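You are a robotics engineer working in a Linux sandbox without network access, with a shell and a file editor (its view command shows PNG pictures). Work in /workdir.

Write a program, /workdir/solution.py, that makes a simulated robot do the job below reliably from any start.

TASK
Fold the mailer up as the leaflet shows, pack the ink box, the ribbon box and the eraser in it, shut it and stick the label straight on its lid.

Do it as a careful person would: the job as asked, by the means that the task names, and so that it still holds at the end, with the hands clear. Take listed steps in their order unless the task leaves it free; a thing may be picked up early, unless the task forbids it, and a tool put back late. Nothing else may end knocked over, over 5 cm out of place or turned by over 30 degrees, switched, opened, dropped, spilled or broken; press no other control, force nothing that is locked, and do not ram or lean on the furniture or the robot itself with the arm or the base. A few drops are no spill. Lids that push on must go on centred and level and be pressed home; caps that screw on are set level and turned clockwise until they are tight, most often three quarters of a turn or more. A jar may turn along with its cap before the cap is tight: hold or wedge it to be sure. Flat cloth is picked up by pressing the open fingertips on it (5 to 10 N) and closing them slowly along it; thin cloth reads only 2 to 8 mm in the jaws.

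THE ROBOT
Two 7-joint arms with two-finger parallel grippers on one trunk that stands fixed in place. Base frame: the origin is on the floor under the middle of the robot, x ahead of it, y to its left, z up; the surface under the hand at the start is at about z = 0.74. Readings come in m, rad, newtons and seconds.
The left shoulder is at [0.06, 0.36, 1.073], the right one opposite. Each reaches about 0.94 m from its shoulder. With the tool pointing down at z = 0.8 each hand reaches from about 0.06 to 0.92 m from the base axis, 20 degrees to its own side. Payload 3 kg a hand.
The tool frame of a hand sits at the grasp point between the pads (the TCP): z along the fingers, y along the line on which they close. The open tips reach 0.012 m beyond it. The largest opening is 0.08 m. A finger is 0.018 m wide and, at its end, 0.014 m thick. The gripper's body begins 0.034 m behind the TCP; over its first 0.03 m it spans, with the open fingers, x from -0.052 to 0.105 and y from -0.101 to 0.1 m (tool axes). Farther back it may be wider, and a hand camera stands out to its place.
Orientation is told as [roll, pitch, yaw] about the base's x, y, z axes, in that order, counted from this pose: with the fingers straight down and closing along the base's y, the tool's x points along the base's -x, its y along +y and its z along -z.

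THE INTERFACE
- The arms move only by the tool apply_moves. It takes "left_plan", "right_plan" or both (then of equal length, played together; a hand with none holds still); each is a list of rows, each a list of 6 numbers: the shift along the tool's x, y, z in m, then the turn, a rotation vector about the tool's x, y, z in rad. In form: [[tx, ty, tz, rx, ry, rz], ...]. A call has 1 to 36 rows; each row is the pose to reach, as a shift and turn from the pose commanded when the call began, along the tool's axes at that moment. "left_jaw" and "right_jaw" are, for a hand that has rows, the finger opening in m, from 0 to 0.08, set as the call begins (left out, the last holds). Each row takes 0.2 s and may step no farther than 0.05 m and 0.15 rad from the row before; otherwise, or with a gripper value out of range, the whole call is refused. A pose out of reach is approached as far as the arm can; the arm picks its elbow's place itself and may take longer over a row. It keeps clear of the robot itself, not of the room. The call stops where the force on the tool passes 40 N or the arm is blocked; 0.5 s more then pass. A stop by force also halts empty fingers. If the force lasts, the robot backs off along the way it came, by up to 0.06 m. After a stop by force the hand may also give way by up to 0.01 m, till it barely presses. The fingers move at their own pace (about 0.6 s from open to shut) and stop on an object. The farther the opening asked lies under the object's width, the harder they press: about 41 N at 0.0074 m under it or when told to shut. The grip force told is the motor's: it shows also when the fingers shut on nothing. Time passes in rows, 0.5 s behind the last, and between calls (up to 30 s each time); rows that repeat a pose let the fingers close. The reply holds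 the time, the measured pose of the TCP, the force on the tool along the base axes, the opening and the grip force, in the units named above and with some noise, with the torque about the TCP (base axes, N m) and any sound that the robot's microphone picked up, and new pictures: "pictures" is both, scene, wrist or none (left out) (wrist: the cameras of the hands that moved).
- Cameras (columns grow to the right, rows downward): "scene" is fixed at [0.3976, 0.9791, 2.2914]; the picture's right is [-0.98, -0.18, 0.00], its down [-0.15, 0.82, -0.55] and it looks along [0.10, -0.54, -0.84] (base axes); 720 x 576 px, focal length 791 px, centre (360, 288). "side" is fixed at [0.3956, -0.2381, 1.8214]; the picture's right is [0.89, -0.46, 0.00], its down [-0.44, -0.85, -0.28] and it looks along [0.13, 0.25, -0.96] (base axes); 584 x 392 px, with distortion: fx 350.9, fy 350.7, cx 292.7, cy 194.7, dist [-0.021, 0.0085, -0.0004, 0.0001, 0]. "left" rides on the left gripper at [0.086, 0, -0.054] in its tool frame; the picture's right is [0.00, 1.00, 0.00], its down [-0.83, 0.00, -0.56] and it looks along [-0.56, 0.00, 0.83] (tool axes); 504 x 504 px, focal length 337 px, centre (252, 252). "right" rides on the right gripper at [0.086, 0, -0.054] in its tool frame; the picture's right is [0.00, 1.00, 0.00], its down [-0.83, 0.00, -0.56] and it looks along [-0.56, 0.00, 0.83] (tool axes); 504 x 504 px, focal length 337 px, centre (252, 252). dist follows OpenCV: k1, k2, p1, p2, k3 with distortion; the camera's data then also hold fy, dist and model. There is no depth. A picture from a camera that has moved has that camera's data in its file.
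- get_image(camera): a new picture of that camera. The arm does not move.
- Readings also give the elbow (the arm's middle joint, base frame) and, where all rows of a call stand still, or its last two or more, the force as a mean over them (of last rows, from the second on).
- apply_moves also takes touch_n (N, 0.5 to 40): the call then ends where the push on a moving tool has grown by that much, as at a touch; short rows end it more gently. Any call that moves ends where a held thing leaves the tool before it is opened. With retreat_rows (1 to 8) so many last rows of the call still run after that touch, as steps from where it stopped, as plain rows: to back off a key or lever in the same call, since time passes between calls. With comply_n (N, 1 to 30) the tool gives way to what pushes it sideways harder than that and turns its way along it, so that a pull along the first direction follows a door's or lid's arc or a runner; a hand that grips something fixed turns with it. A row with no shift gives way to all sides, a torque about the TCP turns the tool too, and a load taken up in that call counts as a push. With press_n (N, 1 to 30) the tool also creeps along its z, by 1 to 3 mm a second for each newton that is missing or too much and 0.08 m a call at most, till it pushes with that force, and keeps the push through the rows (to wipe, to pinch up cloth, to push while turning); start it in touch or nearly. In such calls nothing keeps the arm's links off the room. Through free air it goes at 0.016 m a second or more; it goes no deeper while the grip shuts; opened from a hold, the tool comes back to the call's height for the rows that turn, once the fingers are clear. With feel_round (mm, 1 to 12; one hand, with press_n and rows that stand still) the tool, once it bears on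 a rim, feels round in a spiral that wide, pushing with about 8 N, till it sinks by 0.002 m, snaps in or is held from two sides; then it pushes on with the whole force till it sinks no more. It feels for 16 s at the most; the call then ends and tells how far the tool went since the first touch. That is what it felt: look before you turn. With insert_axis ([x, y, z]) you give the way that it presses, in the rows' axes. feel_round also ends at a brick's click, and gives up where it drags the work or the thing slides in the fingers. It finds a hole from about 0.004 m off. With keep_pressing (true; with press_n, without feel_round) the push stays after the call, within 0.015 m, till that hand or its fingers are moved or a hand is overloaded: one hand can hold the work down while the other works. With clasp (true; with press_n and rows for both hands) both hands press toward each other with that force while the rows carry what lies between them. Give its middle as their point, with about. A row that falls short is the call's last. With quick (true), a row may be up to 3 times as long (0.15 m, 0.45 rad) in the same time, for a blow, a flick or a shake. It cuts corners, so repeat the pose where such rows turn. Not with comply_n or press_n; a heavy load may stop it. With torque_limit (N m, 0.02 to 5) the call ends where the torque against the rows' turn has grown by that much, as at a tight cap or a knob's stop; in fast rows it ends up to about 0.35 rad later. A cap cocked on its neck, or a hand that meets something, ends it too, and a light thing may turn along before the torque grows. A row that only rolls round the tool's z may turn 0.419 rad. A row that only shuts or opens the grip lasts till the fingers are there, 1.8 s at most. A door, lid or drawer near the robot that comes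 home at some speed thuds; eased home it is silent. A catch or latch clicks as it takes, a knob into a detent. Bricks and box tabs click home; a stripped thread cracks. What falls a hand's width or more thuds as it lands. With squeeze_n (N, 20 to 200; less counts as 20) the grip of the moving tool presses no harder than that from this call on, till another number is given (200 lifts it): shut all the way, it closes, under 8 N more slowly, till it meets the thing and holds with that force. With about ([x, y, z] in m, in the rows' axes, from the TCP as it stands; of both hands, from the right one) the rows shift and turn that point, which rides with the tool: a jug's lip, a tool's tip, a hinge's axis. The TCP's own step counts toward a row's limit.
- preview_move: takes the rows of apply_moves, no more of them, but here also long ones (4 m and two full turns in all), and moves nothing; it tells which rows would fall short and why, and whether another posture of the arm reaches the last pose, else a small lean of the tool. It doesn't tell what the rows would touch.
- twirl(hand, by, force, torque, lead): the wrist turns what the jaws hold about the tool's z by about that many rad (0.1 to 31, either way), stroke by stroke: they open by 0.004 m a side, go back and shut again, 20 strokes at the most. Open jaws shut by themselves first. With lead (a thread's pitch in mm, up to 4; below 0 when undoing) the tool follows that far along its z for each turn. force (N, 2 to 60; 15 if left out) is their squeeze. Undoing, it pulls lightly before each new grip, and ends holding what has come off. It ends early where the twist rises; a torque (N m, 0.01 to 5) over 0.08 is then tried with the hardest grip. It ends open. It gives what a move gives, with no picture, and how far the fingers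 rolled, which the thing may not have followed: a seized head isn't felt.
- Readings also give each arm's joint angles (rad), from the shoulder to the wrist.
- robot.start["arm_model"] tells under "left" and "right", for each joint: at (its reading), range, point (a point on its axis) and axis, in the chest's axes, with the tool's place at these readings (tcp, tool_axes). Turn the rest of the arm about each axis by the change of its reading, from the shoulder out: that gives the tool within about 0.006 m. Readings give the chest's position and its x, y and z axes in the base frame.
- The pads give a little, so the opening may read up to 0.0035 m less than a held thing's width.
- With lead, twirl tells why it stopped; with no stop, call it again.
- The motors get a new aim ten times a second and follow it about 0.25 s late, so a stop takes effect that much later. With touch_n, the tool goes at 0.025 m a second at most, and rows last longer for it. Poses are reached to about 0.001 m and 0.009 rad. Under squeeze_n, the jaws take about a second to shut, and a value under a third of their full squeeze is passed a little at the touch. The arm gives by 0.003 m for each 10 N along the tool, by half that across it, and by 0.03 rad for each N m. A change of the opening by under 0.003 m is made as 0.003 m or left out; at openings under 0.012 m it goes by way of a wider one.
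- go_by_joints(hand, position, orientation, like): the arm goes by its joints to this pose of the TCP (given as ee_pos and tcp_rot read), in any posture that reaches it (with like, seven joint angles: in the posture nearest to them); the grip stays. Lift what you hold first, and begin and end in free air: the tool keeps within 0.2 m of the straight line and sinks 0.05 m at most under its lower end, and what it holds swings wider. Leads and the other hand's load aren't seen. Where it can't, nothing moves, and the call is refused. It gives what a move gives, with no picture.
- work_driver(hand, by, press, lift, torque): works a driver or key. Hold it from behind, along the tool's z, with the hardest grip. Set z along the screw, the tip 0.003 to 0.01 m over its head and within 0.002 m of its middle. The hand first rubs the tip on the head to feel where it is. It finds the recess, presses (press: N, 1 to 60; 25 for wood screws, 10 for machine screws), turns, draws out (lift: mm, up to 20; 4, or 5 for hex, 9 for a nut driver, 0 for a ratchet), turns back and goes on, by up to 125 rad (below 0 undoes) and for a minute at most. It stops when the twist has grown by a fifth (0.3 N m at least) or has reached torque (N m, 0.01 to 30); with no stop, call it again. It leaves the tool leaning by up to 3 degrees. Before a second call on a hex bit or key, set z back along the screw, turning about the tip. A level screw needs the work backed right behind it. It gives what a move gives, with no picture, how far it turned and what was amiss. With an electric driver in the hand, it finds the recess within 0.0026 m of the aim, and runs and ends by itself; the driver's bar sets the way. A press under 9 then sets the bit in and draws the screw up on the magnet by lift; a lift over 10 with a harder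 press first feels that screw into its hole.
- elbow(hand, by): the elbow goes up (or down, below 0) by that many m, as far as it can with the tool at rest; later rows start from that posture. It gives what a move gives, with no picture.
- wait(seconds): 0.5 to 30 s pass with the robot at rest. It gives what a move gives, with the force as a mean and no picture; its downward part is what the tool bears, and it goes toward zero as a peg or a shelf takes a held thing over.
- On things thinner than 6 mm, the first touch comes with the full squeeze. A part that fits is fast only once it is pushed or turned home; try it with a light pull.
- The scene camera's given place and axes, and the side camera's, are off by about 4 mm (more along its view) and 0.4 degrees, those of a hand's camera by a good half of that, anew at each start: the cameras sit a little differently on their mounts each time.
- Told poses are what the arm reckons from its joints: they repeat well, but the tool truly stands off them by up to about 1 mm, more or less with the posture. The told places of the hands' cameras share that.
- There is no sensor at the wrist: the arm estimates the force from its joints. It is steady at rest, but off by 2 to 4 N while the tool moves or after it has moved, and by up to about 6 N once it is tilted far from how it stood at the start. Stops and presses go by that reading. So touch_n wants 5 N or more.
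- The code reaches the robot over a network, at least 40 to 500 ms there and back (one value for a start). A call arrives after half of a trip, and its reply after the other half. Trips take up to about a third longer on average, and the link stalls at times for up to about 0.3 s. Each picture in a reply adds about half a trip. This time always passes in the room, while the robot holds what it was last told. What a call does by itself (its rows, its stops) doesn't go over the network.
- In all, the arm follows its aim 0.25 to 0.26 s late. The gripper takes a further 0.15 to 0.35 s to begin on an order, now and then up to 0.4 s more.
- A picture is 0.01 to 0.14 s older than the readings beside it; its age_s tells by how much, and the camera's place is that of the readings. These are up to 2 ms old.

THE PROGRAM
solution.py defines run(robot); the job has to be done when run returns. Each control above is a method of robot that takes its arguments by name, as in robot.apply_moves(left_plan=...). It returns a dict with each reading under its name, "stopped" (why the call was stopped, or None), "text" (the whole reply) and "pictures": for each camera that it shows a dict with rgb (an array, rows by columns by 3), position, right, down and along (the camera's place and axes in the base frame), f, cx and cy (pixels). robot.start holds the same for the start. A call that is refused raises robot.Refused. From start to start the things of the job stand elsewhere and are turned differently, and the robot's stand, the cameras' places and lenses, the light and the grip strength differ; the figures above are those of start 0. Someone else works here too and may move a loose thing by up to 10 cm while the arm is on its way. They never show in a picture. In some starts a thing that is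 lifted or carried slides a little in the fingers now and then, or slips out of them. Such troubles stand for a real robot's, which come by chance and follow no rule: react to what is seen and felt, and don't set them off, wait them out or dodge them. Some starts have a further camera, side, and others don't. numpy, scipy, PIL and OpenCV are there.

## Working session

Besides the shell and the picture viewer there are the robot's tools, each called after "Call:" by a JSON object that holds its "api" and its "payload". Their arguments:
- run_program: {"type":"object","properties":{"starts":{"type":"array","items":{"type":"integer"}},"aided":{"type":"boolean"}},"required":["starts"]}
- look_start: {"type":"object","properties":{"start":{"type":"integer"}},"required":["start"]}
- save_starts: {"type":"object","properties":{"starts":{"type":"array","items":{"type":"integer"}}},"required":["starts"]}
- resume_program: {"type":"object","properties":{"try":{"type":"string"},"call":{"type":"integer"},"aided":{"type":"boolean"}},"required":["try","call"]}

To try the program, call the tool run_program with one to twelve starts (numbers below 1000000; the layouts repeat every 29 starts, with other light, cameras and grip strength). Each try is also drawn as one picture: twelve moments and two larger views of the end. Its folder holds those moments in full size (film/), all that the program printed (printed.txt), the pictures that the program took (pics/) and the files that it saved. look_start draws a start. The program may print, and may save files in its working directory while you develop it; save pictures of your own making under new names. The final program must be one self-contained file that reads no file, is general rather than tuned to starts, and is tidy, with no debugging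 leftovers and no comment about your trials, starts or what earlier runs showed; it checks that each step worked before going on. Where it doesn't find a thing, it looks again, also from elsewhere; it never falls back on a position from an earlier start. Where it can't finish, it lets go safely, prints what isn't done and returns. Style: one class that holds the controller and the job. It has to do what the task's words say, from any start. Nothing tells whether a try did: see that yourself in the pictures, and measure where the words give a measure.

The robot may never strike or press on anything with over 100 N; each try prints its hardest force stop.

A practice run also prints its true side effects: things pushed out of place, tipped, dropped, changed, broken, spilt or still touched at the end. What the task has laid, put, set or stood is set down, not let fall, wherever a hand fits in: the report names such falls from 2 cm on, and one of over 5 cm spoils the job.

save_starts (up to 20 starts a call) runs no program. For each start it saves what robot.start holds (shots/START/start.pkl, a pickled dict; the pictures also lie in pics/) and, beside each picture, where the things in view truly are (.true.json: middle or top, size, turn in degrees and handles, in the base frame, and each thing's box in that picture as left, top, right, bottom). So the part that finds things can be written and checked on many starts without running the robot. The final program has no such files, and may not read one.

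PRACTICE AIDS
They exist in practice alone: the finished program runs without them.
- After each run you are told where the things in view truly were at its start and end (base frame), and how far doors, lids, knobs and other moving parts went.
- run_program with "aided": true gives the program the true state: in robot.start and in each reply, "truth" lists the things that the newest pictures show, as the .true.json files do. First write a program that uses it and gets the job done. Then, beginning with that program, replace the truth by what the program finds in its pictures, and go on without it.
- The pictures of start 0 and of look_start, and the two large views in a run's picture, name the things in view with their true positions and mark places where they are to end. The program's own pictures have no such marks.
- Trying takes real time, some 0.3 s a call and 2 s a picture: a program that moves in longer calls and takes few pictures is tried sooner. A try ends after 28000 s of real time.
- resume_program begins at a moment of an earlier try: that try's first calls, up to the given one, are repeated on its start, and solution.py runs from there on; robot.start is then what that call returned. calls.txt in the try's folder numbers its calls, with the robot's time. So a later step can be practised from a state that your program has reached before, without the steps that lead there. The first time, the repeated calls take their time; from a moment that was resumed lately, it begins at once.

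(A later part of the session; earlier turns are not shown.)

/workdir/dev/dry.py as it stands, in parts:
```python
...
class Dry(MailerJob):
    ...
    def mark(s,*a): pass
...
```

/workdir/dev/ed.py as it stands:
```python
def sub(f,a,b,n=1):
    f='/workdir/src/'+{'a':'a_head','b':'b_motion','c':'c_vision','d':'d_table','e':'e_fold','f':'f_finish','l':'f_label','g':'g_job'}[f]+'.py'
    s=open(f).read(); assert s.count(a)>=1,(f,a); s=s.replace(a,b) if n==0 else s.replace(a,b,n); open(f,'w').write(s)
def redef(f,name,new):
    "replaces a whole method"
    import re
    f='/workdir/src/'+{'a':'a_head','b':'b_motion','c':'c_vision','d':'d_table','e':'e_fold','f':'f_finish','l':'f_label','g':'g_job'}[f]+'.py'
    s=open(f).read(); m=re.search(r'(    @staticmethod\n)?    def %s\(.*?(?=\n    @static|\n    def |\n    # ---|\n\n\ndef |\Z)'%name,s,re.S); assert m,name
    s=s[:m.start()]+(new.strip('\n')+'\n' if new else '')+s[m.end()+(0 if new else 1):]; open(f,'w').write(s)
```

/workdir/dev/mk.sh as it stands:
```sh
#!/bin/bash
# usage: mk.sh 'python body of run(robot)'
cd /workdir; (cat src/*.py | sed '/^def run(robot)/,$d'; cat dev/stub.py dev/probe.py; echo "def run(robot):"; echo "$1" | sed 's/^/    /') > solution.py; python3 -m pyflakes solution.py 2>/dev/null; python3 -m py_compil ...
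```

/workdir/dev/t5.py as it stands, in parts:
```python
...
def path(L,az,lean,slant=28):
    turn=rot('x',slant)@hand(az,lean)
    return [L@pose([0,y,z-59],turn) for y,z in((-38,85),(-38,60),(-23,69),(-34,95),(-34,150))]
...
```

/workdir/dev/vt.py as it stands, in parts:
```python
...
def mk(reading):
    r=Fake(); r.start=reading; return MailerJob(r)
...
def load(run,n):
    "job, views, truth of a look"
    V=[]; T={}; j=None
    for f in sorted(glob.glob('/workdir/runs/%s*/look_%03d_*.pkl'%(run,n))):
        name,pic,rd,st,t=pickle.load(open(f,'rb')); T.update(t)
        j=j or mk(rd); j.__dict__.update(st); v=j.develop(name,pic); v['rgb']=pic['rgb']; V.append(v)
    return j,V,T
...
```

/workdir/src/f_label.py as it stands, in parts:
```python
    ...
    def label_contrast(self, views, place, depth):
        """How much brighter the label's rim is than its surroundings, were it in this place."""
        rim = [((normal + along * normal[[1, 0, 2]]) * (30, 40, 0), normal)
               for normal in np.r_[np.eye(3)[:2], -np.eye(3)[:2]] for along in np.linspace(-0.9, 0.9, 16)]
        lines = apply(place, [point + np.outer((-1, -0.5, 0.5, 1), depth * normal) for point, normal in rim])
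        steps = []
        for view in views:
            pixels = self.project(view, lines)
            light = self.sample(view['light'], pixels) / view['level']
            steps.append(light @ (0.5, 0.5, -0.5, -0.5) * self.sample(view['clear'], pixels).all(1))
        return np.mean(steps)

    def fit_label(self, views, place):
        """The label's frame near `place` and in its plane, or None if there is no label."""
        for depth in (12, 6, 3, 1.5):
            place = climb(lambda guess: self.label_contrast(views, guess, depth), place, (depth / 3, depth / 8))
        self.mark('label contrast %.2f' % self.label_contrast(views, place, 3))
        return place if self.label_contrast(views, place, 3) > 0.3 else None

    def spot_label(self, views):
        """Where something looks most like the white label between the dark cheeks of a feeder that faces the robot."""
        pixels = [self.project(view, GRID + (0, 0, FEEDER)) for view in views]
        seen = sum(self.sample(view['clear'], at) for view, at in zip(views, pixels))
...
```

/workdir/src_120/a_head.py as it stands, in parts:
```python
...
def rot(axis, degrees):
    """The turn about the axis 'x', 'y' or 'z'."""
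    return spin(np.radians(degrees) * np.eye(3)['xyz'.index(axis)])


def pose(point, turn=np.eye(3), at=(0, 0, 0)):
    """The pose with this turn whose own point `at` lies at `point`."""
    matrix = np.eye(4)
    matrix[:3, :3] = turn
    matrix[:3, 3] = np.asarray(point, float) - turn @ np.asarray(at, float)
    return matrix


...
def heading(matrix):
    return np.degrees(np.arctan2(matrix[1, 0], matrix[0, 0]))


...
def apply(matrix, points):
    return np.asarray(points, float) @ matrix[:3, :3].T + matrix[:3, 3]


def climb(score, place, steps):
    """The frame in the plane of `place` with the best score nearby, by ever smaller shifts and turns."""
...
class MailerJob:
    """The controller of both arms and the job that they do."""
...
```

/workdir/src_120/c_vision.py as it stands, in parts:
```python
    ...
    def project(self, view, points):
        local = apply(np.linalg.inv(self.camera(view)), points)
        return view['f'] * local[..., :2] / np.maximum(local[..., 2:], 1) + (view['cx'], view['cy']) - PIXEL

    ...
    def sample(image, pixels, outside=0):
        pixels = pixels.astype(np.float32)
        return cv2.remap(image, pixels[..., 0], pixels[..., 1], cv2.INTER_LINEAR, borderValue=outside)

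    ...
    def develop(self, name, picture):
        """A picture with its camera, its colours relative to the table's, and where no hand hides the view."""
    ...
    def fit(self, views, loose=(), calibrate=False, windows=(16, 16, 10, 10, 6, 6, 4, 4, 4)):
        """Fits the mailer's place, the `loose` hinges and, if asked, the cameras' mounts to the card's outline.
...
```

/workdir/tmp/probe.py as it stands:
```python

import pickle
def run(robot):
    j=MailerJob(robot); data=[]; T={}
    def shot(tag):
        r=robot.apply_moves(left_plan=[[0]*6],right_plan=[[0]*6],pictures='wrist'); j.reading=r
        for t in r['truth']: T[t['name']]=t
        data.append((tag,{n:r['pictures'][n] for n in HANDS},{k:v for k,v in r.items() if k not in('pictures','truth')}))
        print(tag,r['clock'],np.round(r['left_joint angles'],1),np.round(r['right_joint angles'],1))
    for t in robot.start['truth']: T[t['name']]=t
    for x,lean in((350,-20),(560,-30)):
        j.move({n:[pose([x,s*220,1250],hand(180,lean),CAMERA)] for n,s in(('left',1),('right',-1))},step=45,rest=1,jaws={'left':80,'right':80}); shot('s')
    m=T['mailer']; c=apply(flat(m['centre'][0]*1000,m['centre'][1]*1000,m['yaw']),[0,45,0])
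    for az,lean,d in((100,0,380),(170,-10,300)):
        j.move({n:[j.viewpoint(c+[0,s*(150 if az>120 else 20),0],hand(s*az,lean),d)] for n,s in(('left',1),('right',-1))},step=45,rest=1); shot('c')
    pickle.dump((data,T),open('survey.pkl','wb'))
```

```bash
cd /workdir; cat > dev/n7.py <<'E'
import sys,re,os; sys.path.insert(0,'/workdir/dev')
exec(open('/workdir/dev/vt.py').read())
MailerJob.mark=lambda s,t:None
def contrast(j,view,place,depth,w,clip):
    rim = [((normal + along * normal[[1, 0, 2]]) * (30, 40, 0), normal) for normal in np.r_[np.eye(3)[:2], -np.eye(3)[:2]] for along in np.linspace(-0.9, 0.9, 16)]
    lines = apply(place, [point + np.outer((-1, -0.5, 0.5, 1), depth * normal) for point, normal in rim])
    px=j.project(view,lines); light=j.sample(view['light'],px)/view['level']-w*j.sample(view['card'],px)
    return np.mean(np.clip(light@(.5,.5,-.5,-.5),-clip,clip)*j.sample(view['clear'],px).all(1))
rng=np.random.default_rng(0)
data=[]
for lg in sorted(glob.glob('/workdir/runs/1[0-2][0-9]_*/log.txt')):
    d=os.path.dirname(lg)
    if d.split('/')[-1]<'103': continue
    for l in open(lg):
        m=re.match(r'\[(\d+)\] \d+s (label_held).look',l)
        if not m: continue
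        n=int(m.group(1))
        try: S=pickle.load(open(d+'/state_%d.pkl'%n,'rb'))
        except Exception: continue
        name,pic,rd,st,now=pickle.load(open(glob.glob(d+'/look_%03d_*.pkl'%n)[0],'rb'))
        j=mk(rd); j.__dict__.update(S); j.reading=rd
        if name not in j.grey or j.grey[name].tolist()==[1,1,1]: continue
        v=j.develop(name,pic); p=j.aim['right']@np.linalg.inv(j.grip)
        held=now['label']['tilt']>30 if 'label' in now else 't0)' not in l
        ref=p
        for depth in (3,1.5): ref=climb(lambda g:contrast(j,v,g,depth,.6,9),ref,(depth/3,depth/8))
        data.append((d.split('/')[-1],j,v,p,ref,held,[p@pose([rng.uniform(-4,4),rng.uniform(-7,7),0],rot('z',rng.uniform(-5,5))) for _ in range(2)]+[p]))
for w,clip,depths in((0,9,(12,6,3,1.5)),(.6,9,(12,6,3,1.5)),(.6,.6,(12,6,3,1.5)),(.6,9,(8,3,1.5)),(.6,.6,(8,3,1.5)),(1,.8,(12,6,3,1.5))):
    H=[];N=[];bad=[]
    for nm,j,v,p,ref,held,starts in data:
        for place in starts:
            for depth in depths: place=climb(lambda g:contrast(j,v,g,depth,w,clip),place,(depth/3,depth/8))
            c=contrast(j,v,place,3,w,clip); D=np.linalg.inv(ref)@place
            (H if held else N).append(round(c,2))
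            if held and (np.abs(D[:2,3]).max()>1.5 or abs(heading(D))>1.5): bad.append((nm,*np.round([*D[:2,3],heading(D),c],2).tolist()))
    print(w,clip,depths,'held',sorted(H)[:5],'not',sorted(N)[-3:],len(bad),bad[:5],flush=True)
E
time python3 dev/n7.py 2>&1 | sed 's/np.float64//g'
```

```text
0 9 (12, 6, 3, 1.5) held [(0.24), (0.25), (0.25), (0.3), (0.32)] not [(0.15), (0.2), (0.25)] 4 [('111_start17', 0.73, 0.36, 1.77, 0.38), ('111_start17', 0.69, 0.2, 2.19, 0.38), ('116_start47', -0.72, 0.48, -1.52, 0.37), ('117_start52', 0.83, -0.02, 2.25, 0.3)]
0.6 9 (12, 6, 3, 1.5) held [(0.24), (0.41), (0.44), (0.46), (0.48)] not [(0.19), (0.31), (0.31)] 8 [('108_start12', -2.52, -0.67, -5.21, 0.48), ('111_start17', -2.67, -0.18, -6.34, 0.46), ('116_start45', 2.61, -0.57, 6.54, 0.54), ('116_start47', -2.26, 0.11, -4.52, 0.56), ('116_start47', -0.57, 0.38, -1.69, 0.63)]
0.6 0.6 (12, 6, 3, 1.5) held [(0.21), (0.28), (0.28), (0.29), (0.29)] not [(0.13), (0.14), (0.2)] 16 [('108_start10', 0.64, 0.39, 1.85, 0.36), ('108_start9', -1.6, -0.22, -3.08, 0.33), ('108_start9', -1.69, -0.38, -2.83, 0.33), ('108_start9', -1.7, -0.33, -2.94, 0.33), ('111_start17', 0.84, 0.66, 1.71, 0.35)]
0.6 9 (8, 3, 1.5) held [(0.47), (0.47), (0.47), (0.54), (0.54)] not [(0.12), (0.14), (0.32)] 2 [('111_start17', 0.76, 0.14, 2.33, 0.64), ('111_start17', 0.82, 0.14, 2.1, 0.64)]
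0.6 0.6 (8, 3, 1.5) held [(0.29), (0.29), (0.29), (0.31), (0.33)] not [(0.05), (0.06), (0.06)] 7 [('111_start17', 0.88, 0.53, 1.64, 0.35), ('111_start17', 1.12, 0.65, 2.04, 0.35), ('111_start18', 0.51, 0.74, 1.92, 0.35), ('111_start18', 0.48, 0.81, 1.85, 0.35), ('117_start52', 0.87, -0.15, 2.25, 0.34)]
1 0.8 (12, 6, 3, 1.5) held [(0.21), (0.35), (0.37), (0.38), (0.39)] not [(0.14), (0.19), (0.24)] 17 [('108_start10', 0.81, 0.51, 1.85, 0.47), ('108_start9', -1.54, -0.31, -3.08, 0.44), ('108_start9', -1.58, -0.2, -3.06, 0.43), ('111_start17', 0.89, 0.68, 1.77, 0.45), ('111_start17', -8.78, -1.69, -22.15, 0.21)]
real	2m26.124s
user	2m25.927s
sys	0m0.360s
```

```bash
cd /workdir; python3 - <<'E'
s=open('dev/n7.py').read()
s=s.replace("((0,9,(12,6,3,1.5)),(.6,9,(12,6,3,1.5)),(.6,.6,(12,6,3,1.5)),(.6,9,(8,3,1.5)),(.6,.6,(8,3,1.5)),(1,.8,(12,6,3,1.5)))","((.6,9,(6,3,1.5)),(1,9,(6,3,1.5)),(1,9,(8,3,1.5)))")
s=s.replace("for _ in range(2)]","for _ in range(4)]")
open('dev/n7.py','w').write(s)
E
time python3 dev/n7.py 2>&1 | sed 's/np.float64//g'; grep -h " held " runs/1[01]*/marks.txt | awk '{print $4,$5,$6,$7}' | sed 's/M(.*//' | tr -d '[]' | awk '{print $1,$2,$3}' | python3 -c "
import sys,numpy as np
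a=np.array([[float(x) for x in l.split()[:3]] for l in sys.stdin]); print(a.min(0),a.max(0),np.sort(a[:,1])[[0,1,2,-3,-2,-1]])"
```

```text
0.6 9 (6, 3, 1.5) held [(0.44), (0.46), (0.47), (0.47), (0.48)] not [(0.1), (0.11), (0.13)] 7 [('108_start12', -0.96, -0.41, -2.1, 0.56), ('108_start15', -1.46, 0.02, -3.97, 0.6), ('108_start15', -1.46, 0.14, -4.02, 0.59), ('111_start17', 0.72, 0.15, 2.13, 0.64), ('111_start17', 0.77, 0.27, 2.19, 0.64)]
1 9 (6, 3, 1.5) held [(0.49), (0.59), (0.59), (0.6), (0.6)] not [(0.13), (0.13), (0.16)] 11 [('108_start12', -0.95, -0.35, -2.17, 0.73), ('108_start15', -1.46, 0.02, -3.97, 0.75), ('108_start15', -1.46, 0.2, -3.96, 0.75), ('111_start17', 0.83, 0.18, 2.19, 0.81), ('111_start17', 0.97, 0.09, 2.38, 0.82)]
1 9 (8, 3, 1.5) held [(0.59), (0.59), (0.6), (0.6), (0.61)] not [(0.13), (0.14), (0.16)] 7 [('111_start17', 0.89, 0.16, 2.08, 0.81), ('111_start17', 0.86, 0.18, 2.23, 0.82), ('111_start17', 0.85, 0.18, 2.08, 0.81), ('111_start17', 0.86, 0.16, 2.1, 0.81), ('116_start47', -2.34, 0.01, -4.41, 0.72)]
real	1m34.442s
user	1m34.185s
sys	0m0.333s
Traceback (most recent call last):
  File "<string>", line 3, in <module>
    a=np.array([[float(x) for x in l.split()[:3]] for l in sys.stdin]); print(a.min(0),a.max(0),np.sort(a[:,1])[[0,1,2,-3,-2,-1]])
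ValueError: setting an array element with a sequence. The requested array has an inhomogeneous shape after 1 dimensions. The detected shape was (62,) + inhomogeneous part.
```

```bash
cd /workdir; python3 - <<'E'
s=open('dev/n7.py').read()
s=s.replace("((.6,9,(6,3,1.5)),(1,9,(6,3,1.5)),(1,9,(8,3,1.5)))","((.6,9,(12,6,3,1.5)),(1,9,(12,6,3,1.5)))")
s=s.replace("            for depth in depths: place=climb(lambda g:contrast(j,v,g,depth,w,clip),place,(depth/3,depth/8))\n","""            fits=[]
            for depth in depths: fits=[climb(lambda g:contrast(j,v,g,depth,w,clip),q,(depth/3,depth/8)) for q in [*fits,place]]
            place=max(fits,key=lambda g:contrast(j,v,g,1.5,w,clip))
""")
open('dev/n7.py','w').write(s)
E
time python3 dev/n7.py 2>&1 | sed 's/np.float64//g'
```

```text
0.6 9 (12, 6, 3, 1.5) held [(0.44), (0.44), (0.46), (0.47), (0.47)] not [(0.19), (0.31), (0.32)] 4 [('111_start17', 0.8, 0.17, 2.19, 0.64), ('111_start17', 0.77, 0.27, 2.19, 0.64), ('111_start17', 0.74, 0.25, 2.14, 0.64), ('126_start51', 0.04, -0.85, 1.59, 0.44)]
1 9 (12, 6, 3, 1.5) held [(0.59), (0.6), (0.6), (0.6), (0.6)] not [(0.22), (0.35), (0.38)] 6 [('111_start17', 0.84, 0.21, 2.06, 0.82), ('111_start17', 0.73, 0.09, 2.31, 0.81), ('111_start17', 0.87, 0.24, 2.2, 0.82), ('111_start17', 0.96, 0.13, 2.19, 0.82), ('126_start51', 0.09, -0.99, 1.59, 0.6)]
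real	4m28.258s
user	4m26.894s
sys	0m0.372s
```

```bash
cd /workdir/dev; cat > /tmp/e.py <<'E'
from ed import *
sub('l','"""How much brighter the label\'s rim is than its surroundings, were it in this place."""','"""How much brighter and less brown the label\'s rim is than its surroundings, were it in this place."""')
sub('l',"""            light = self.sample(view['light'], pixels) / view['level']
            steps.append(light @ (0.5, 0.5, -0.5, -0.5)""","""            white = self.sample(view['light'], pixels) / view['level'] - self.sample(view['card'], pixels)
            steps.append(white @ (0.5, 0.5, -0.5, -0.5)""")
redef('l','fit_label','''    def fit_label(self, views, place):
        """The label's frame near `place` and in its plane, or None if there is no label."""
        fits = []
        for depth in (12, 6, 3, 1.5):
            fits = [climb(lambda guess: self.label_contrast(views, guess, depth), start, (depth / 3, depth / 8))
                    for start in (*fits, place)]
        best = max(fits, key=lambda fit: self.label_contrast(views, fit, 1.5))
        self.mark('label contrast %.2f' % self.label_contrast(views, best, 3))
        return best if self.label_contrast(views, best, 3) > 0.48 else None
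''')
E
PYTHONPATH=. python3 /tmp/e.py; cd ..; sed -n 1,30p src/f_label.py; dev/mk.sh 'def setup(j):
    j.aim={n:j.measured(n) for n in HANDS}; j.jaw={}; j.label_grips=MailerJob(robot).label_grips; j.grip=None
dev(robot,[setup,"stick_label()"],resume=("113_start51",556))'
```

```text
    # ---------------------------------------------------------------- the label
    # Its frame has the origin in its middle and y along its length, toward the feeder's roll.

    def label_contrast(self, views, place, depth):
        """How much brighter and less brown the label's rim is than its surroundings, were it in this place."""
        rim = [((normal + along * normal[[1, 0, 2]]) * (30, 40, 0), normal)
               for normal in np.r_[np.eye(3)[:2], -np.eye(3)[:2]] for along in np.linspace(-0.9, 0.9, 16)]
        lines = apply(place, [point + np.outer((-1, -0.5, 0.5, 1), depth * normal) for point, normal in rim])
        steps = []
        for view in views:
            pixels = self.project(view, lines)
            white = self.sample(view['light'], pixels) / view['level'] - self.sample(view['card'], pixels)
            steps.append(white @ (0.5, 0.5, -0.5, -0.5) * self.sample(view['clear'], pixels).all(1))
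        return np.mean(steps)

    def fit_label(self, views, place):
        """The label's frame near `place` and in its plane, or None if there is no label."""
        fits = []
        for depth in (12, 6, 3, 1.5):
            fits = [climb(lambda guess: self.label_contrast(views, guess, depth), start, (depth / 3, depth / 8))
                    for start in (*fits, place)]
        best = max(fits, key=lambda fit: self.label_contrast(views, fit, 1.5))
        self.mark('label contrast %.2f' % self.label_contrast(views, best, 3))
        return best if self.label_contrast(views, best, 3) > 0.48 else None

    def spot_label(self, views):
        """Where something looks most like the white label between the dark cheeks of a feeder that faces the robot."""
        pixels = [self.project(view, GRID + (0, 0, FEEDER)) for view in views]
        seen = sum(self.sample(view['clear'], at) for view, at in zip(views, pixels))
        shade = sum(self.sample(np.clip(2 * np.log(view['light'] / view['level']), -1, 1) * view['clear'], at)
```

Call:
{"api": "resume_program", "payload": {"try": "113_start51", "call": 556, "aided": true}}

```text
start 51: the program ran to its end; ended at 1261 s after 65 calls; force stops 0; side effects: none; picture: runs/127_start51/film.png
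truly, at the start (base frame, m): mailer middle [0.475, -0.057, 0.741], turned -82.0 degrees; ink box middle [0.33, 0.28, 0.749], turned 89.0 degrees; mailer inside top [0.479, -0.057, 0.743], turned -82.0 degrees; ribbon box middle [0.523, 0.218, 0.748], turned -14.0 degrees; eraser middle [0.287, -0.267, 0.748], turned -151.0 degrees; label middle [0.377, -0.411, 0.799], turned -88.0 degrees; mailer right inner wall middle [0.5, -0.24, 0.741], turned to -0.0 degrees (shut 90.0, open 0.0); label feeder middle [0.415, -0.41, 0.775], turned -88.0 degrees; mailer right wall top middle [0.496, -0.21, 0.741], turned to -0.0 degrees (shut 90.0, open 0.0); mailer right outer wall middle [0.492, -0.178, 0.741], turned to -0.0 degrees (shut 90.0, open 0.0); mailer right front ear middle [0.413, -0.179, 0.741], turned to -0.0 degrees (shut 90.0, open 0.0); mailer right back ear middle [0.568, -0.158, 0.741], turned to 0.0 degrees (shut 90.0, open 0.0); mailer right lid wing middle [0.647, -0.137, 0.741], turned to 0.0 degrees (shut 90.0, open 0.0); mailer left inner wall middle [0.45, 0.126, 0.741], turned to -0.0 degrees (shut 90.0, open 0.0); mailer left wall top middle [0.455, 0.095, 0.741], turned to -0.0 degrees (shut 90.0, open 0.0); mailer left back ear middle [0.538, 0.065, 0.741], turned to 0.0 degrees (shut 90.0, open 0.0)
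truly, at the end (base frame, m): label middle [0.457, 0.017, 0.798], turned -83.0 degrees; mailer lid middle [0.456, 0.036, 0.796], turned to 91.5 degrees (shut 90.0, open 0.0); mailer right wall top middle [0.467, -0.053, 0.799], turned to 86.8 degrees (shut 90.0, open 0.0); mailer right lid wing middle [0.467, -0.043, 0.776], turned to 94.4 degrees (shut 90.0, open 0.0); mailer left wall top middle [0.443, 0.126, 0.799], turned to 87.1 degrees (shut 90.0, open 0.0); mailer back wall middle [0.506, 0.043, 0.77], turned to 91.2 degrees (shut 90.0, open 0.0); mailer front wall middle [0.404, 0.03, 0.77], turned to 89.3 degrees (shut 90.0, open 0.0); mailer tuck flap middle [0.407, 0.03, 0.769], turned to 88.0 degrees (shut 90.0, open 0.0); mailer right inner wall middle [0.466, -0.049, 0.771], turned to 92.5 degrees (shut 90.0, open 0.0); mailer right outer wall middle [0.467, -0.056, 0.77], turned to 89.5 degrees (shut 90.0, open 0.0); mailer left lid wing middle [0.446, 0.113, 0.776], turned to 103.2 degrees (shut 90.0, open 0.0); mailer left inner wall middle [0.444, 0.122, 0.771], turned to 92.1 degrees (shut 90.0, open 0.0); mailer left outer wall middle [0.443, 0.129, 0.77], turned to 89.5 degrees (shut 90.0, open 0.0); label feeder middle [0.415, -0.41, 0.775], turned -88.0 degrees; leaflet middle [0.838, -0.1, 0.873], turned -96.0 degrees
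truly, parts that move: mailer right inner wall turns from 90 (shut) to 0 (open) degrees: -0 at the start, -0 to 92.5 on the way, 92.5 at the end; mailer right wall top turns from 90 (shut) to 0 (open) degrees: -0 at the start, -0 to 86.9 on the way, 86.8 at the end; mailer right outer wall turns from 90 (shut) to 0 (open) degrees: -0 at the start, -0 to 89.5 on the way, 89.5 at the end; mailer right front ear turns from 90 (shut) to 0 (open) degrees: -0 at the start, -0 to -0 on the way, -0 at the end; mailer right back ear turns from 90 (shut) to 0 (open) degrees: 0 at the start, 0 to 0 on the way, 0 at the end; mailer right lid wing turns from 90 (shut) to 0 (open) degrees: 0 at the start, 0 to 94.4 on the way, 94.4 at the end; mailer left inner wall turns from 90 (shut) to 0 (open) degrees: -0 at the start, -0 to 92.1 on the way, 92.1 at the end; mailer left wall top turns from 90 (shut) to 0 (open) degrees: -0 at the start, -0 to 87.2 on the way, 87.1 at the end
```

```bash
cd /workdir
dev/mk.sh 'dev(robot,["work()"])'
```

```text
(no output)
```

Call:
{"api": "run_program", "payload": {"starts": [121,150,179,208,142,171,147,149,138,145,130,140], "aided": true}}

```text
start 121: the program ran to its end; ended at 1182 s after 579 calls; force stops 0; side effects: none; picture: runs/128_start121/film.png
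truly, at the start (base frame, m): mailer middle [0.343, 0.099, 0.741], turned -89.0 degrees; ink box middle [0.6, 0.305, 0.749], turned 147.0 degrees; mailer inside top [0.347, 0.099, 0.743], turned -89.0 degrees; ribbon box middle [0.447, 0.388, 0.748], turned -24.0 degrees; eraser middle [0.38, -0.286, 0.748], turned -8.0 degrees; label middle [0.559, -0.169, 0.799], turned -73.0 degrees; label feeder middle [0.595, -0.158, 0.775], turned -73.0 degrees; mailer right lid wing middle [0.503, -0.001, 0.741], turned to 0.0 degrees (shut 90.0, open 0.0); mailer right inner wall middle [0.345, -0.085, 0.741], turned to -0.0 degrees (shut 90.0, open 0.0); mailer right back ear middle [0.423, -0.012, 0.741], turned to 0.0 degrees (shut 90.0, open 0.0); mailer right wall top middle [0.345, -0.054, 0.741], turned to -0.0 degrees (shut 90.0, open 0.0); mailer left lid wing middle [0.501, 0.204, 0.741], turned to 0.0 degrees (shut 90.0, open 0.0); mailer right outer wall middle [0.344, -0.023, 0.741], turned to -0.0 degrees (shut 90.0, open 0.0); mailer left back ear middle [0.42, 0.213, 0.741], turned to 0.0 degrees (shut 90.0, open 0.0); mailer left inner wall middle [0.341, 0.284, 0.741], turned to -0.0 degrees (shut 90.0, open 0.0); mailer left wall top middle [0.341, 0.253, 0.741], turned to -0.0 degrees (shut 90.0, open 0.0)
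truly, at the end (base frame, m): mailer middle [0.382, 0.167, 0.741], turned -85.0 degrees; ink box middle [0.385, 0.21, 0.752], turned -174.0 degrees; mailer inside top [0.386, 0.168, 0.743], turned -85.0 degrees; ribbon box middle [0.389, 0.126, 0.751], turned 4.0 degrees; eraser middle [0.388, 0.164, 0.751], turned 5.0 degrees; label middle [0.385, 0.146, 0.798], turned -85.0 degrees; label feeder middle [0.594, -0.158, 0.775], turned -73.0 degrees; mailer left wall top middle [0.375, 0.257, 0.799], turned to 88.3 degrees (shut 90.0, open 0.0); mailer left back ear middle [0.403, 0.26, 0.768], turned to 89.4 degrees (shut 90.0, open 0.0); mailer left outer wall middle [0.374, 0.261, 0.77], turned to 89.5 degrees (shut 90.0, open 0.0); mailer left inner wall middle [0.375, 0.254, 0.771], turned to 91.0 degrees (shut 90.0, open 0.0); mailer left lid wing middle [0.377, 0.245, 0.776], turned to 103.2 degrees (shut 90.0, open 0.0); mailer left front ear middle [0.345, 0.255, 0.769], turned to 89.4 degrees (shut 90.0, open 0.0)
truly, parts that move: mailer right lid wing turns from 90 (shut) to 0 (open) degrees: 0 at the start, -0.2 to 172 on the way, 91.2 at the end; mailer right inner wall turns from 90 (shut) to 0 (open) degrees: -0 at the start, -0.1 to 154.5 on the way, 92.3 at the end; mailer right back ear turns from 90 (shut) to 0 (open) degrees: 0 at the start, -0.5 to 147.2 on the way, 89.4 at the end; mailer right wall top turns from 90 (shut) to 0 (open) degrees: -0 at the start, -1.5 to 89.9 on the way, 87 at the end; mailer left lid wing turns from 90 (shut) to 0 (open) degrees: 0 at the start, 0 to 172 on the way, 103.2 at the end; mailer right outer wall turns from 90 (shut) to 0 (open) degrees: -0 at the start, -0 to 90.5 on the way, 89.5 at the end; mailer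 left back ear turns from 90 (shut) to 0 (open) degrees: 0 at the start, -0.5 to 147.3 on the way, 89.4 at the end; mailer left inner wall turns from 90 (shut) to 0 (open) degrees: -0 at the start, -0 to 154.5 on the way, 91 at the end
done

start 150: the program ran to its end; ended at 1221 s after 554 calls; force stops 0; side effects: none; picture: runs/128_start150/film.png
truly, at the start (base frame, m): mailer middle [0.343, 0.099, 0.741], turned -89.0 degrees; ink box middle [0.6, 0.305, 0.749], turned 147.0 degrees; mailer inside top [0.347, 0.099, 0.743], turned -89.0 degrees; ribbon box middle [0.447, 0.388, 0.748], turned -24.0 degrees; eraser middle [0.38, -0.286, 0.748], turned -8.0 degrees; label middle [0.559, -0.169, 0.799], turned -73.0 degrees; label feeder middle [0.595, -0.158, 0.775], turned -73.0 degrees; mailer right lid wing middle [0.503, -0.001, 0.741], turned to 0.0 degrees (shut 90.0, open 0.0); leaflet middle [0.782, 0.029, 0.873], turned -88.0 degrees; mailer right back ear middle [0.423, -0.012, 0.741], turned to 0.0 degrees (shut 90.0, open 0.0); mailer right inner wall middle [0.345, -0.085, 0.741], turned to -0.0 degrees (shut 90.0, open 0.0); mailer right wall top middle [0.345, -0.054, 0.741], turned to -0.0 degrees (shut 90.0, open 0.0); mailer tuck flap middle [0.576, 0.102, 0.741], turned to -0.0 degrees (shut 90.0, open 0.0); mailer right outer wall middle [0.344, -0.023, 0.741], turned to -0.0 degrees (shut 90.0, open 0.0); mailer lid middle [0.501, 0.101, 0.741], turned to -0.0 degrees (shut 90.0, open 0.0); mailer left lid wing middle [0.501, 0.204, 0.741], turned to 0.0 degrees (shut 90.0, open 0.0)
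truly, at the end (base frame, m): mailer middle [0.387, 0.162, 0.741], turned -87.0 degrees; ink box middle [0.389, 0.203, 0.752], turned -177.0 degrees; mailer inside top [0.391, 0.162, 0.743], turned -87.0 degrees; ribbon box middle [0.392, 0.119, 0.751], turned 3.0 degrees; eraser middle [0.396, 0.16, 0.751], turned 2.0 degrees; label middle [0.39, 0.142, 0.798], turned -88.0 degrees; label feeder middle [0.594, -0.158, 0.775], turned -73.0 degrees; mailer left wall top middle [0.383, 0.252, 0.799], turned to 88.1 degrees (shut 90.0, open 0.0); mailer left back ear middle [0.412, 0.253, 0.768], turned to 89.4 degrees (shut 90.0, open 0.0); mailer left outer wall middle [0.383, 0.256, 0.77], turned to 89.5 degrees (shut 90.0, open 0.0); mailer left inner wall middle [0.383, 0.248, 0.771], turned to 91.2 degrees (shut 90.0, open 0.0); mailer left lid wing middle [0.385, 0.239, 0.776], turned to 103.2 degrees (shut 90.0, open 0.0); mailer left front ear middle [0.354, 0.251, 0.769], turned to 89.4 degrees (shut 90.0, open 0.0)
truly, parts that move: mailer right lid wing turns from 90 (shut) to 0 (open) degrees: 0 at the start, -0.5 to 172 on the way, 90.7 at the end; mailer right back ear turns from 90 (shut) to 0 (open) degrees: 0 at the start, -0.7 to 147.1 on the way, 89.4 at the end; mailer right inner wall turns from 90 (shut) to 0 (open) degrees: -0 at the start, -0.1 to 154.5 on the way, 92.5 at the end; mailer right wall top turns from 90 (shut) to 0 (open) degrees: -0 at the start, -1.5 to 89.5 on the way, 86.7 at the end; mailer tuck flap turns from 90 (shut) to 0 (open) degrees: -0 at the start, -2.5 to 113.3 on the way, 88 at the end; mailer right outer wall turns from 90 (shut) to 0 (open) degrees: -0 at the start, -0.1 to 90.5 on the way, 89.5 at the end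; mailer lid turns from 90 (shut) to 0 (open) degrees: -0 at the start, -57.6 to 91.5 on the way, 91.5 at the end; mailer left lid wing turns from 90 (shut) to 0 (open) degrees: 0 at the start, 0 to 172 on the way, 103.2 at the end
done

start 179: the program ran to its end; ended at 1188 s after 588 calls; force stops 1, the hardest at 40 N; side effects: none; picture: runs/128_start179/film.png
truly, at the start (base frame, m): mailer middle [0.343, 0.099, 0.741], turned -89.0 degrees; ink box middle [0.6, 0.305, 0.749], turned 147.0 degrees; mailer inside top [0.347, 0.099, 0.743], turned -89.0 degrees; ribbon box middle [0.447, 0.388, 0.748], turned -24.0 degrees; eraser middle [0.38, -0.286, 0.748], turned -8.0 degrees; label middle [0.559, -0.169, 0.799], turned -73.0 degrees; label feeder middle [0.595, -0.158, 0.775], turned -73.0 degrees; mailer left back ear middle [0.42, 0.213, 0.741], turned to 0.0 degrees (shut 90.0, open 0.0); mailer left lid wing middle [0.501, 0.204, 0.741], turned to 0.0 degrees (shut 90.0, open 0.0); mailer left inner wall middle [0.341, 0.284, 0.741], turned to -0.0 degrees (shut 90.0, open 0.0); mailer left wall top middle [0.341, 0.253, 0.741], turned to -0.0 degrees (shut 90.0, open 0.0); leaflet middle [0.782, 0.029, 0.873], turned -88.0 degrees; mailer left outer wall middle [0.342, 0.221, 0.741], turned to -0.0 degrees (shut 90.0, open 0.0); mailer lid middle [0.501, 0.101, 0.741], turned to -0.0 degrees (shut 90.0, open 0.0); mailer back wall middle [0.423, 0.1, 0.741], turned to -0.0 degrees (shut 90.0, open 0.0); mailer right lid wing middle [0.503, -0.001, 0.741], turned to 0.0 degrees (shut 90.0, open 0.0)
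truly, at the end (base frame, m): mailer middle [0.388, 0.167, 0.741], turned -86.0 degrees; ink box middle [0.392, 0.207, 0.752], turned -175.0 degrees; mailer inside top [0.392, 0.167, 0.743], turned -86.0 degrees; ribbon box middle [0.395, 0.125, 0.751], turned 4.0 degrees; eraser middle [0.395, 0.165, 0.751], turned 5.0 degrees; label middle [0.391, 0.146, 0.798], turned -85.0 degrees; label feeder middle [0.595, -0.158, 0.775], turned -73.0 degrees; mailer left wall top middle [0.381, 0.257, 0.799], turned to 87.8 degrees (shut 90.0, open 0.0); mailer left back ear middle [0.409, 0.259, 0.768], turned to 89.4 degrees (shut 90.0, open 0.0); mailer left outer wall middle [0.38, 0.26, 0.77], turned to 89.5 degrees (shut 90.0, open 0.0); mailer left inner wall middle [0.381, 0.253, 0.771], turned to 91.4 degrees (shut 90.0, open 0.0); mailer left lid wing middle [0.383, 0.244, 0.776], turned to 103.3 degrees (shut 90.0, open 0.0); mailer left front ear middle [0.351, 0.255, 0.769], turned to 89.4 degrees (shut 90.0, open 0.0)
truly, parts that move: mailer left back ear turns from 90 (shut) to 0 (open) degrees: 0 at the start, -0.1 to 147.5 on the way, 89.4 at the end; mailer left lid wing turns from 90 (shut) to 0 (open) degrees: 0 at the start, 0 to 172 on the way, 103.3 at the end; mailer left inner wall turns from 90 (shut) to 0 (open) degrees: -0 at the start, -0 to 154.6 on the way, 91.4 at the end; mailer left wall top turns from 90 (shut) to 0 (open) degrees: -0 at the start, -1.6 to 89.9 on the way, 87.8 at the end; mailer left outer wall turns from 90 (shut) to 0 (open) degrees: -0 at the start, -0 to 90.4 on the way, 89.5 at the end; mailer lid turns from 90 (shut) to 0 (open) degrees: -0 at the start, -57.4 to 91.5 on the way, 91.5 at the end; mailer back wall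 turns from 90 (shut) to 0 (open) degrees: -0 at the start, -0 to 91.2 on the way, 91.2 at the end; mailer right lid wing turns from 90 (shut) to 0 (open) degrees: 0 at the start, -0.2 to 172 on the way, 91.3 at the end
trouble: the ribbon box was not caught
done

start 208: the program ran to its end; ended at 1206 s after 553 calls; force stops 0; side effects: none; picture: runs/128_start208/film.png
truly, at the start (base frame, m): mailer middle [0.343, 0.099, 0.741], turned -89.0 degrees; ink box middle [0.6, 0.305, 0.749], turned 147.0 degrees; mailer inside top [0.347, 0.099, 0.743], turned -89.0 degrees; ribbon box middle [0.448, 0.388, 0.748], turned -24.0 degrees; eraser middle [0.379, -0.287, 0.748], turned -8.0 degrees; label middle [0.559, -0.169, 0.799], turned -73.0 degrees; mailer right lid wing middle [0.503, -0.002, 0.741], turned to 0.0 degrees (shut 90.0, open 0.0); mailer right back ear middle [0.423, -0.012, 0.741], turned to 0.0 degrees (shut 90.0, open 0.0); label feeder middle [0.595, -0.158, 0.775], turned -73.0 degrees; mailer right wall top middle [0.345, -0.054, 0.741], turned to -0.0 degrees (shut 90.0, open 0.0); mailer right inner wall middle [0.345, -0.085, 0.741], turned to -0.0 degrees (shut 90.0, open 0.0); mailer right outer wall middle [0.344, -0.023, 0.741], turned to -0.0 degrees (shut 90.0, open 0.0); mailer lid middle [0.501, 0.101, 0.741], turned to -0.0 degrees (shut 90.0, open 0.0); mailer back wall middle [0.423, 0.1, 0.741], turned to -0.0 degrees (shut 90.0, open 0.0); mailer tuck flap middle [0.576, 0.102, 0.741], turned to -0.0 degrees (shut 90.0, open 0.0); mailer right front ear middle [0.266, -0.014, 0.741], turned to -0.0 degrees (shut 90.0, open 0.0)
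truly, at the end (base frame, m): mailer middle [0.39, 0.165, 0.741], turned -90.0 degrees; mailer inside top [0.394, 0.165, 0.743], turned -90.0 degrees; eraser middle [0.399, 0.163, 0.751], turned 0.0 degrees; label middle [0.39, 0.145, 0.798], turned -90.0 degrees; label feeder middle [0.595, -0.158, 0.775], turned -73.0 degrees; mailer left wall top middle [0.391, 0.255, 0.799], turned to 88.1 degrees (shut 90.0, open 0.0); mailer left back ear middle [0.419, 0.255, 0.768], turned to 89.4 degrees (shut 90.0, open 0.0); mailer left outer wall middle [0.391, 0.258, 0.77], turned to 89.5 degrees (shut 90.0, open 0.0); mailer left inner wall middle [0.391, 0.251, 0.771], turned to 91.2 degrees (shut 90.0, open 0.0); mailer left lid wing middle [0.392, 0.242, 0.776], turned to 103.2 degrees (shut 90.0, open 0.0); mailer left front ear middle [0.361, 0.255, 0.769], turned to 89.4 degrees (shut 90.0, open 0.0)
truly, parts that move: mailer right lid wing turns from 90 (shut) to 0 (open) degrees: 0 at the start, 0 to 172 on the way, 90.4 at the end; mailer right back ear turns from 90 (shut) to 0 (open) degrees: 0 at the start, -0.8 to 146.9 on the way, 89.4 at the end; mailer right wall top turns from 90 (shut) to 0 (open) degrees: -0 at the start, -1.5 to 89.8 on the way, 86.5 at the end; mailer right inner wall turns from 90 (shut) to 0 (open) degrees: -0 at the start, -0.1 to 154.5 on the way, 92.7 at the end; mailer right outer wall turns from 90 (shut) to 0 (open) degrees: -0 at the start, -0.1 to 90.5 on the way, 89.5 at the end; mailer lid turns from 90 (shut) to 0 (open) degrees: -0 at the start, -57.8 to 91.5 on the way, 91.5 at the end; mailer back wall turns from 90 (shut) to 0 (open) degrees: -0 at the start, -0 to 91.2 on the way, 91.2 at the end; mailer tuck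 flap turns from 90 (shut) to 0 (open) degrees: -0 at the start, -2.6 to 113.3 on the way, 88 at the end
done

start 142: the program ran to its end; ended at 1192 s after 567 calls; force stops 0; side effects: none; picture: runs/128_start142/film.png
truly, at the start (base frame, m): mailer middle [0.333, 0.085, 0.741], turned -101.0 degrees; ink box middle [0.45, 0.395, 0.749], turned 92.0 degrees; mailer inside top [0.337, 0.085, 0.743], turned -101.0 degrees; ribbon box middle [0.617, 0.31, 0.748], turned -163.0 degrees; eraser middle [0.339, -0.237, 0.748], turned 115.0 degrees; label middle [0.522, -0.169, 0.799], turned -93.0 degrees; label feeder middle [0.559, -0.171, 0.775], turned -93.0 degrees; mailer left inner wall middle [0.37, 0.267, 0.741], turned to -0.0 degrees (shut 90.0, open 0.0); mailer left lid wing middle [0.509, 0.155, 0.741], turned to 0.0 degrees (shut 90.0, open 0.0); mailer left back ear middle [0.432, 0.18, 0.741], turned to 0.0 degrees (shut 90.0, open 0.0); mailer left wall top middle [0.363, 0.236, 0.741], turned to -0.0 degrees (shut 90.0, open 0.0); mailer right lid wing middle [0.468, -0.047, 0.741], turned to 0.0 degrees (shut 90.0, open 0.0); mailer left outer wall middle [0.357, 0.205, 0.741], turned to -0.0 degrees (shut 90.0, open 0.0); mailer tuck flap middle [0.562, 0.039, 0.741], turned to -0.0 degrees (shut 90.0, open 0.0); mailer right back ear middle [0.388, -0.04, 0.741], turned to 0.0 degrees (shut 90.0, open 0.0); mailer lid middle [0.488, 0.054, 0.741], turned to -0.0 degrees (shut 90.0, open 0.0)
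truly, at the end (base frame, m): mailer middle [0.43, 0.192, 0.741], turned -87.0 degrees; ink box middle [0.431, 0.233, 0.752], turned -178.0 degrees; mailer inside top [0.434, 0.192, 0.743], turned -87.0 degrees; ribbon box middle [0.433, 0.147, 0.751], turned -178.0 degrees; eraser middle [0.433, 0.187, 0.751], turned 3.0 degrees; label middle [0.431, 0.173, 0.798], turned -87.0 degrees; label feeder middle [0.559, -0.171, 0.775], turned -93.0 degrees; mailer left wall top middle [0.425, 0.282, 0.799], turned to 88.3 degrees (shut 90.0, open 0.0); mailer left outer wall middle [0.425, 0.285, 0.77], turned to 89.5 degrees (shut 90.0, open 0.0); mailer left back ear middle [0.454, 0.283, 0.768], turned to 89.4 degrees (shut 90.0, open 0.0); mailer left inner wall middle [0.425, 0.278, 0.771], turned to 91.0 degrees (shut 90.0, open 0.0); mailer left lid wing middle [0.427, 0.269, 0.776], turned to 103.2 degrees (shut 90.0, open 0.0); mailer left front ear middle [0.396, 0.28, 0.769], turned to 89.4 degrees (shut 90.0, open 0.0)
truly, parts that move: mailer left inner wall turns from 90 (shut) to 0 (open) degrees: -0 at the start, -0 to 154.5 on the way, 91 at the end; mailer left lid wing turns from 90 (shut) to 0 (open) degrees: 0 at the start, 0 to 172 on the way, 103.2 at the end; mailer left back ear turns from 90 (shut) to 0 (open) degrees: 0 at the start, -0.3 to 148.9 on the way, 89.4 at the end; mailer left wall top turns from 90 (shut) to 0 (open) degrees: -0 at the start, -0.5 to 90.4 on the way, 88.3 at the end; mailer right lid wing turns from 90 (shut) to 0 (open) degrees: 0 at the start, -0.4 to 172 on the way, 91.1 at the end; mailer left outer wall turns from 90 (shut) to 0 (open) degrees: -0 at the start, -0 to 90.5 on the way, 89.5 at the end; mailer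 tuck flap turns from 90 (shut) to 0 (open) degrees: -0 at the start, -2.6 to 113.6 on the way, 88 at the end; mailer right back ear turns from 90 (shut) to 0 (open) degrees: 0 at the start, -0.3 to 146.7 on the way, 89.4 at the end
done

start 171: the program ran to its end; ended at 1177 s after 579 calls; force stops 0; side effects: none; picture: runs/128_start171/film.png
truly, at the start (base frame, m): mailer middle [0.333, 0.085, 0.741], turned -101.0 degrees; ink box middle [0.45, 0.395, 0.749], turned 92.0 degrees; mailer inside top [0.337, 0.085, 0.743], turned -101.0 degrees; ribbon box middle [0.617, 0.31, 0.748], turned -163.0 degrees; eraser middle [0.339, -0.237, 0.748], turned 115.0 degrees; label middle [0.522, -0.169, 0.799], turned -93.0 degrees; label feeder middle [0.559, -0.172, 0.775], turned -93.0 degrees; mailer right lid wing middle [0.468, -0.047, 0.741], turned to 0.0 degrees (shut 90.0, open 0.0); mailer right back ear middle [0.388, -0.04, 0.741], turned to 0.0 degrees (shut 90.0, open 0.0); mailer tuck flap middle [0.562, 0.039, 0.741], turned to -0.0 degrees (shut 90.0, open 0.0); mailer lid middle [0.488, 0.054, 0.741], turned to -0.0 degrees (shut 90.0, open 0.0); mailer right inner wall middle [0.296, -0.096, 0.741], turned to -0.0 degrees (shut 90.0, open 0.0); mailer left lid wing middle [0.509, 0.154, 0.741], turned to 0.0 degrees (shut 90.0, open 0.0); mailer right wall top middle [0.302, -0.065, 0.741], turned to -0.0 degrees (shut 90.0, open 0.0); mailer left inner wall middle [0.37, 0.267, 0.741], turned to -0.0 degrees (shut 90.0, open 0.0); mailer left back ear middle [0.432, 0.18, 0.741], turned to 0.0 degrees (shut 90.0, open 0.0)
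truly, at the end (base frame, m): mailer middle [0.431, 0.187, 0.741], turned -83.0 degrees; ink box middle [0.429, 0.229, 0.752], turned -172.0 degrees; mailer inside top [0.434, 0.188, 0.743], turned -83.0 degrees; ribbon box middle [0.437, 0.153, 0.751], turned -176.0 degrees; eraser middle [0.434, 0.189, 0.751], turned 5.0 degrees; label middle [0.434, 0.167, 0.798], turned -82.0 degrees; label feeder middle [0.559, -0.172, 0.775], turned -93.0 degrees; mailer left wall top middle [0.419, 0.277, 0.799], turned to 87.8 degrees (shut 90.0, open 0.0); mailer left back ear middle [0.447, 0.28, 0.768], turned to 89.4 degrees (shut 90.0, open 0.0); mailer left outer wall middle [0.418, 0.28, 0.77], turned to 89.5 degrees (shut 90.0, open 0.0); mailer left inner wall middle [0.419, 0.273, 0.771], turned to 91.5 degrees (shut 90.0, open 0.0); mailer left lid wing middle [0.422, 0.264, 0.776], turned to 103.3 degrees (shut 90.0, open 0.0); mailer left front ear middle [0.39, 0.273, 0.769], turned to 89.4 degrees (shut 90.0, open 0.0)
truly, parts that move: mailer right lid wing turns from 90 (shut) to 0 (open) degrees: 0 at the start, -0.4 to 172 on the way, 90.1 at the end; mailer right back ear turns from 90 (shut) to 0 (open) degrees: 0 at the start, -0.9 to 148 on the way, 89.4 at the end; mailer tuck flap turns from 90 (shut) to 0 (open) degrees: -0 at the start, -2.5 to 112.1 on the way, 88 at the end; mailer lid turns from 90 (shut) to 0 (open) degrees: -0 at the start, -57.4 to 91.5 on the way, 91.5 at the end; mailer right inner wall turns from 90 (shut) to 0 (open) degrees: -0 at the start, -0.1 to 154.5 on the way, 91.8 at the end; mailer left lid wing turns from 90 (shut) to 0 (open) degrees: 0 at the start, 0 to 172 on the way, 103.3 at the end; mailer right wall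 top turns from 90 (shut) to 0 (open) degrees: -0 at the start, -1.4 to 90.7 on the way, 87.5 at the end; mailer left inner wall turns from 90 (shut) to 0 (open) degrees: -0 at the start, -0 to 154.5 on the way, 91.5 at the end
trouble: the ribbon box was not caught
done

start 147: the program ran to its end; ended at 1339 s after 606 calls; force stops 2, the hardest at 40 N; side effects: none; picture: runs/128_start147/film.png
truly, at the start (base frame, m): mailer middle [0.476, 0.051, 0.741], turned 28.0 degrees; ink box middle [0.423, 0.411, 0.749], turned -11.0 degrees; mailer inside top [0.474, 0.054, 0.743], turned 28.0 degrees; ribbon box middle [0.545, 0.335, 0.748], turned 27.0 degrees; eraser middle [0.308, -0.22, 0.748], turned -180.0 degrees; label middle [0.375, -0.295, 0.799], turned -88.0 degrees; mailer right lid wing middle [0.491, 0.239, 0.741], turned to 0.0 degrees (shut 90.0, open 0.0); mailer right back ear middle [0.537, 0.173, 0.741], turned to 0.0 degrees (shut 90.0, open 0.0); mailer right inner wall middle [0.638, 0.139, 0.741], turned to -0.0 degrees (shut 90.0, open 0.0); mailer right wall top middle [0.611, 0.124, 0.741], turned to -0.0 degrees (shut 90.0, open 0.0); mailer right outer wall middle [0.583, 0.109, 0.741], turned to -0.0 degrees (shut 90.0, open 0.0); leaflet middle [0.792, 0.067, 0.873], turned -80.0 degrees; mailer front wall middle [0.514, -0.019, 0.741], turned to 0.0 degrees (shut 90.0, open 0.0); mailer lid middle [0.4, 0.19, 0.741], turned to -0.0 degrees (shut 90.0, open 0.0); mailer back wall middle [0.438, 0.121, 0.741], turned to -0.0 degrees (shut 90.0, open 0.0); mailer right front ear middle [0.612, 0.035, 0.741], turned to -0.0 degrees (shut 90.0, open 0.0)
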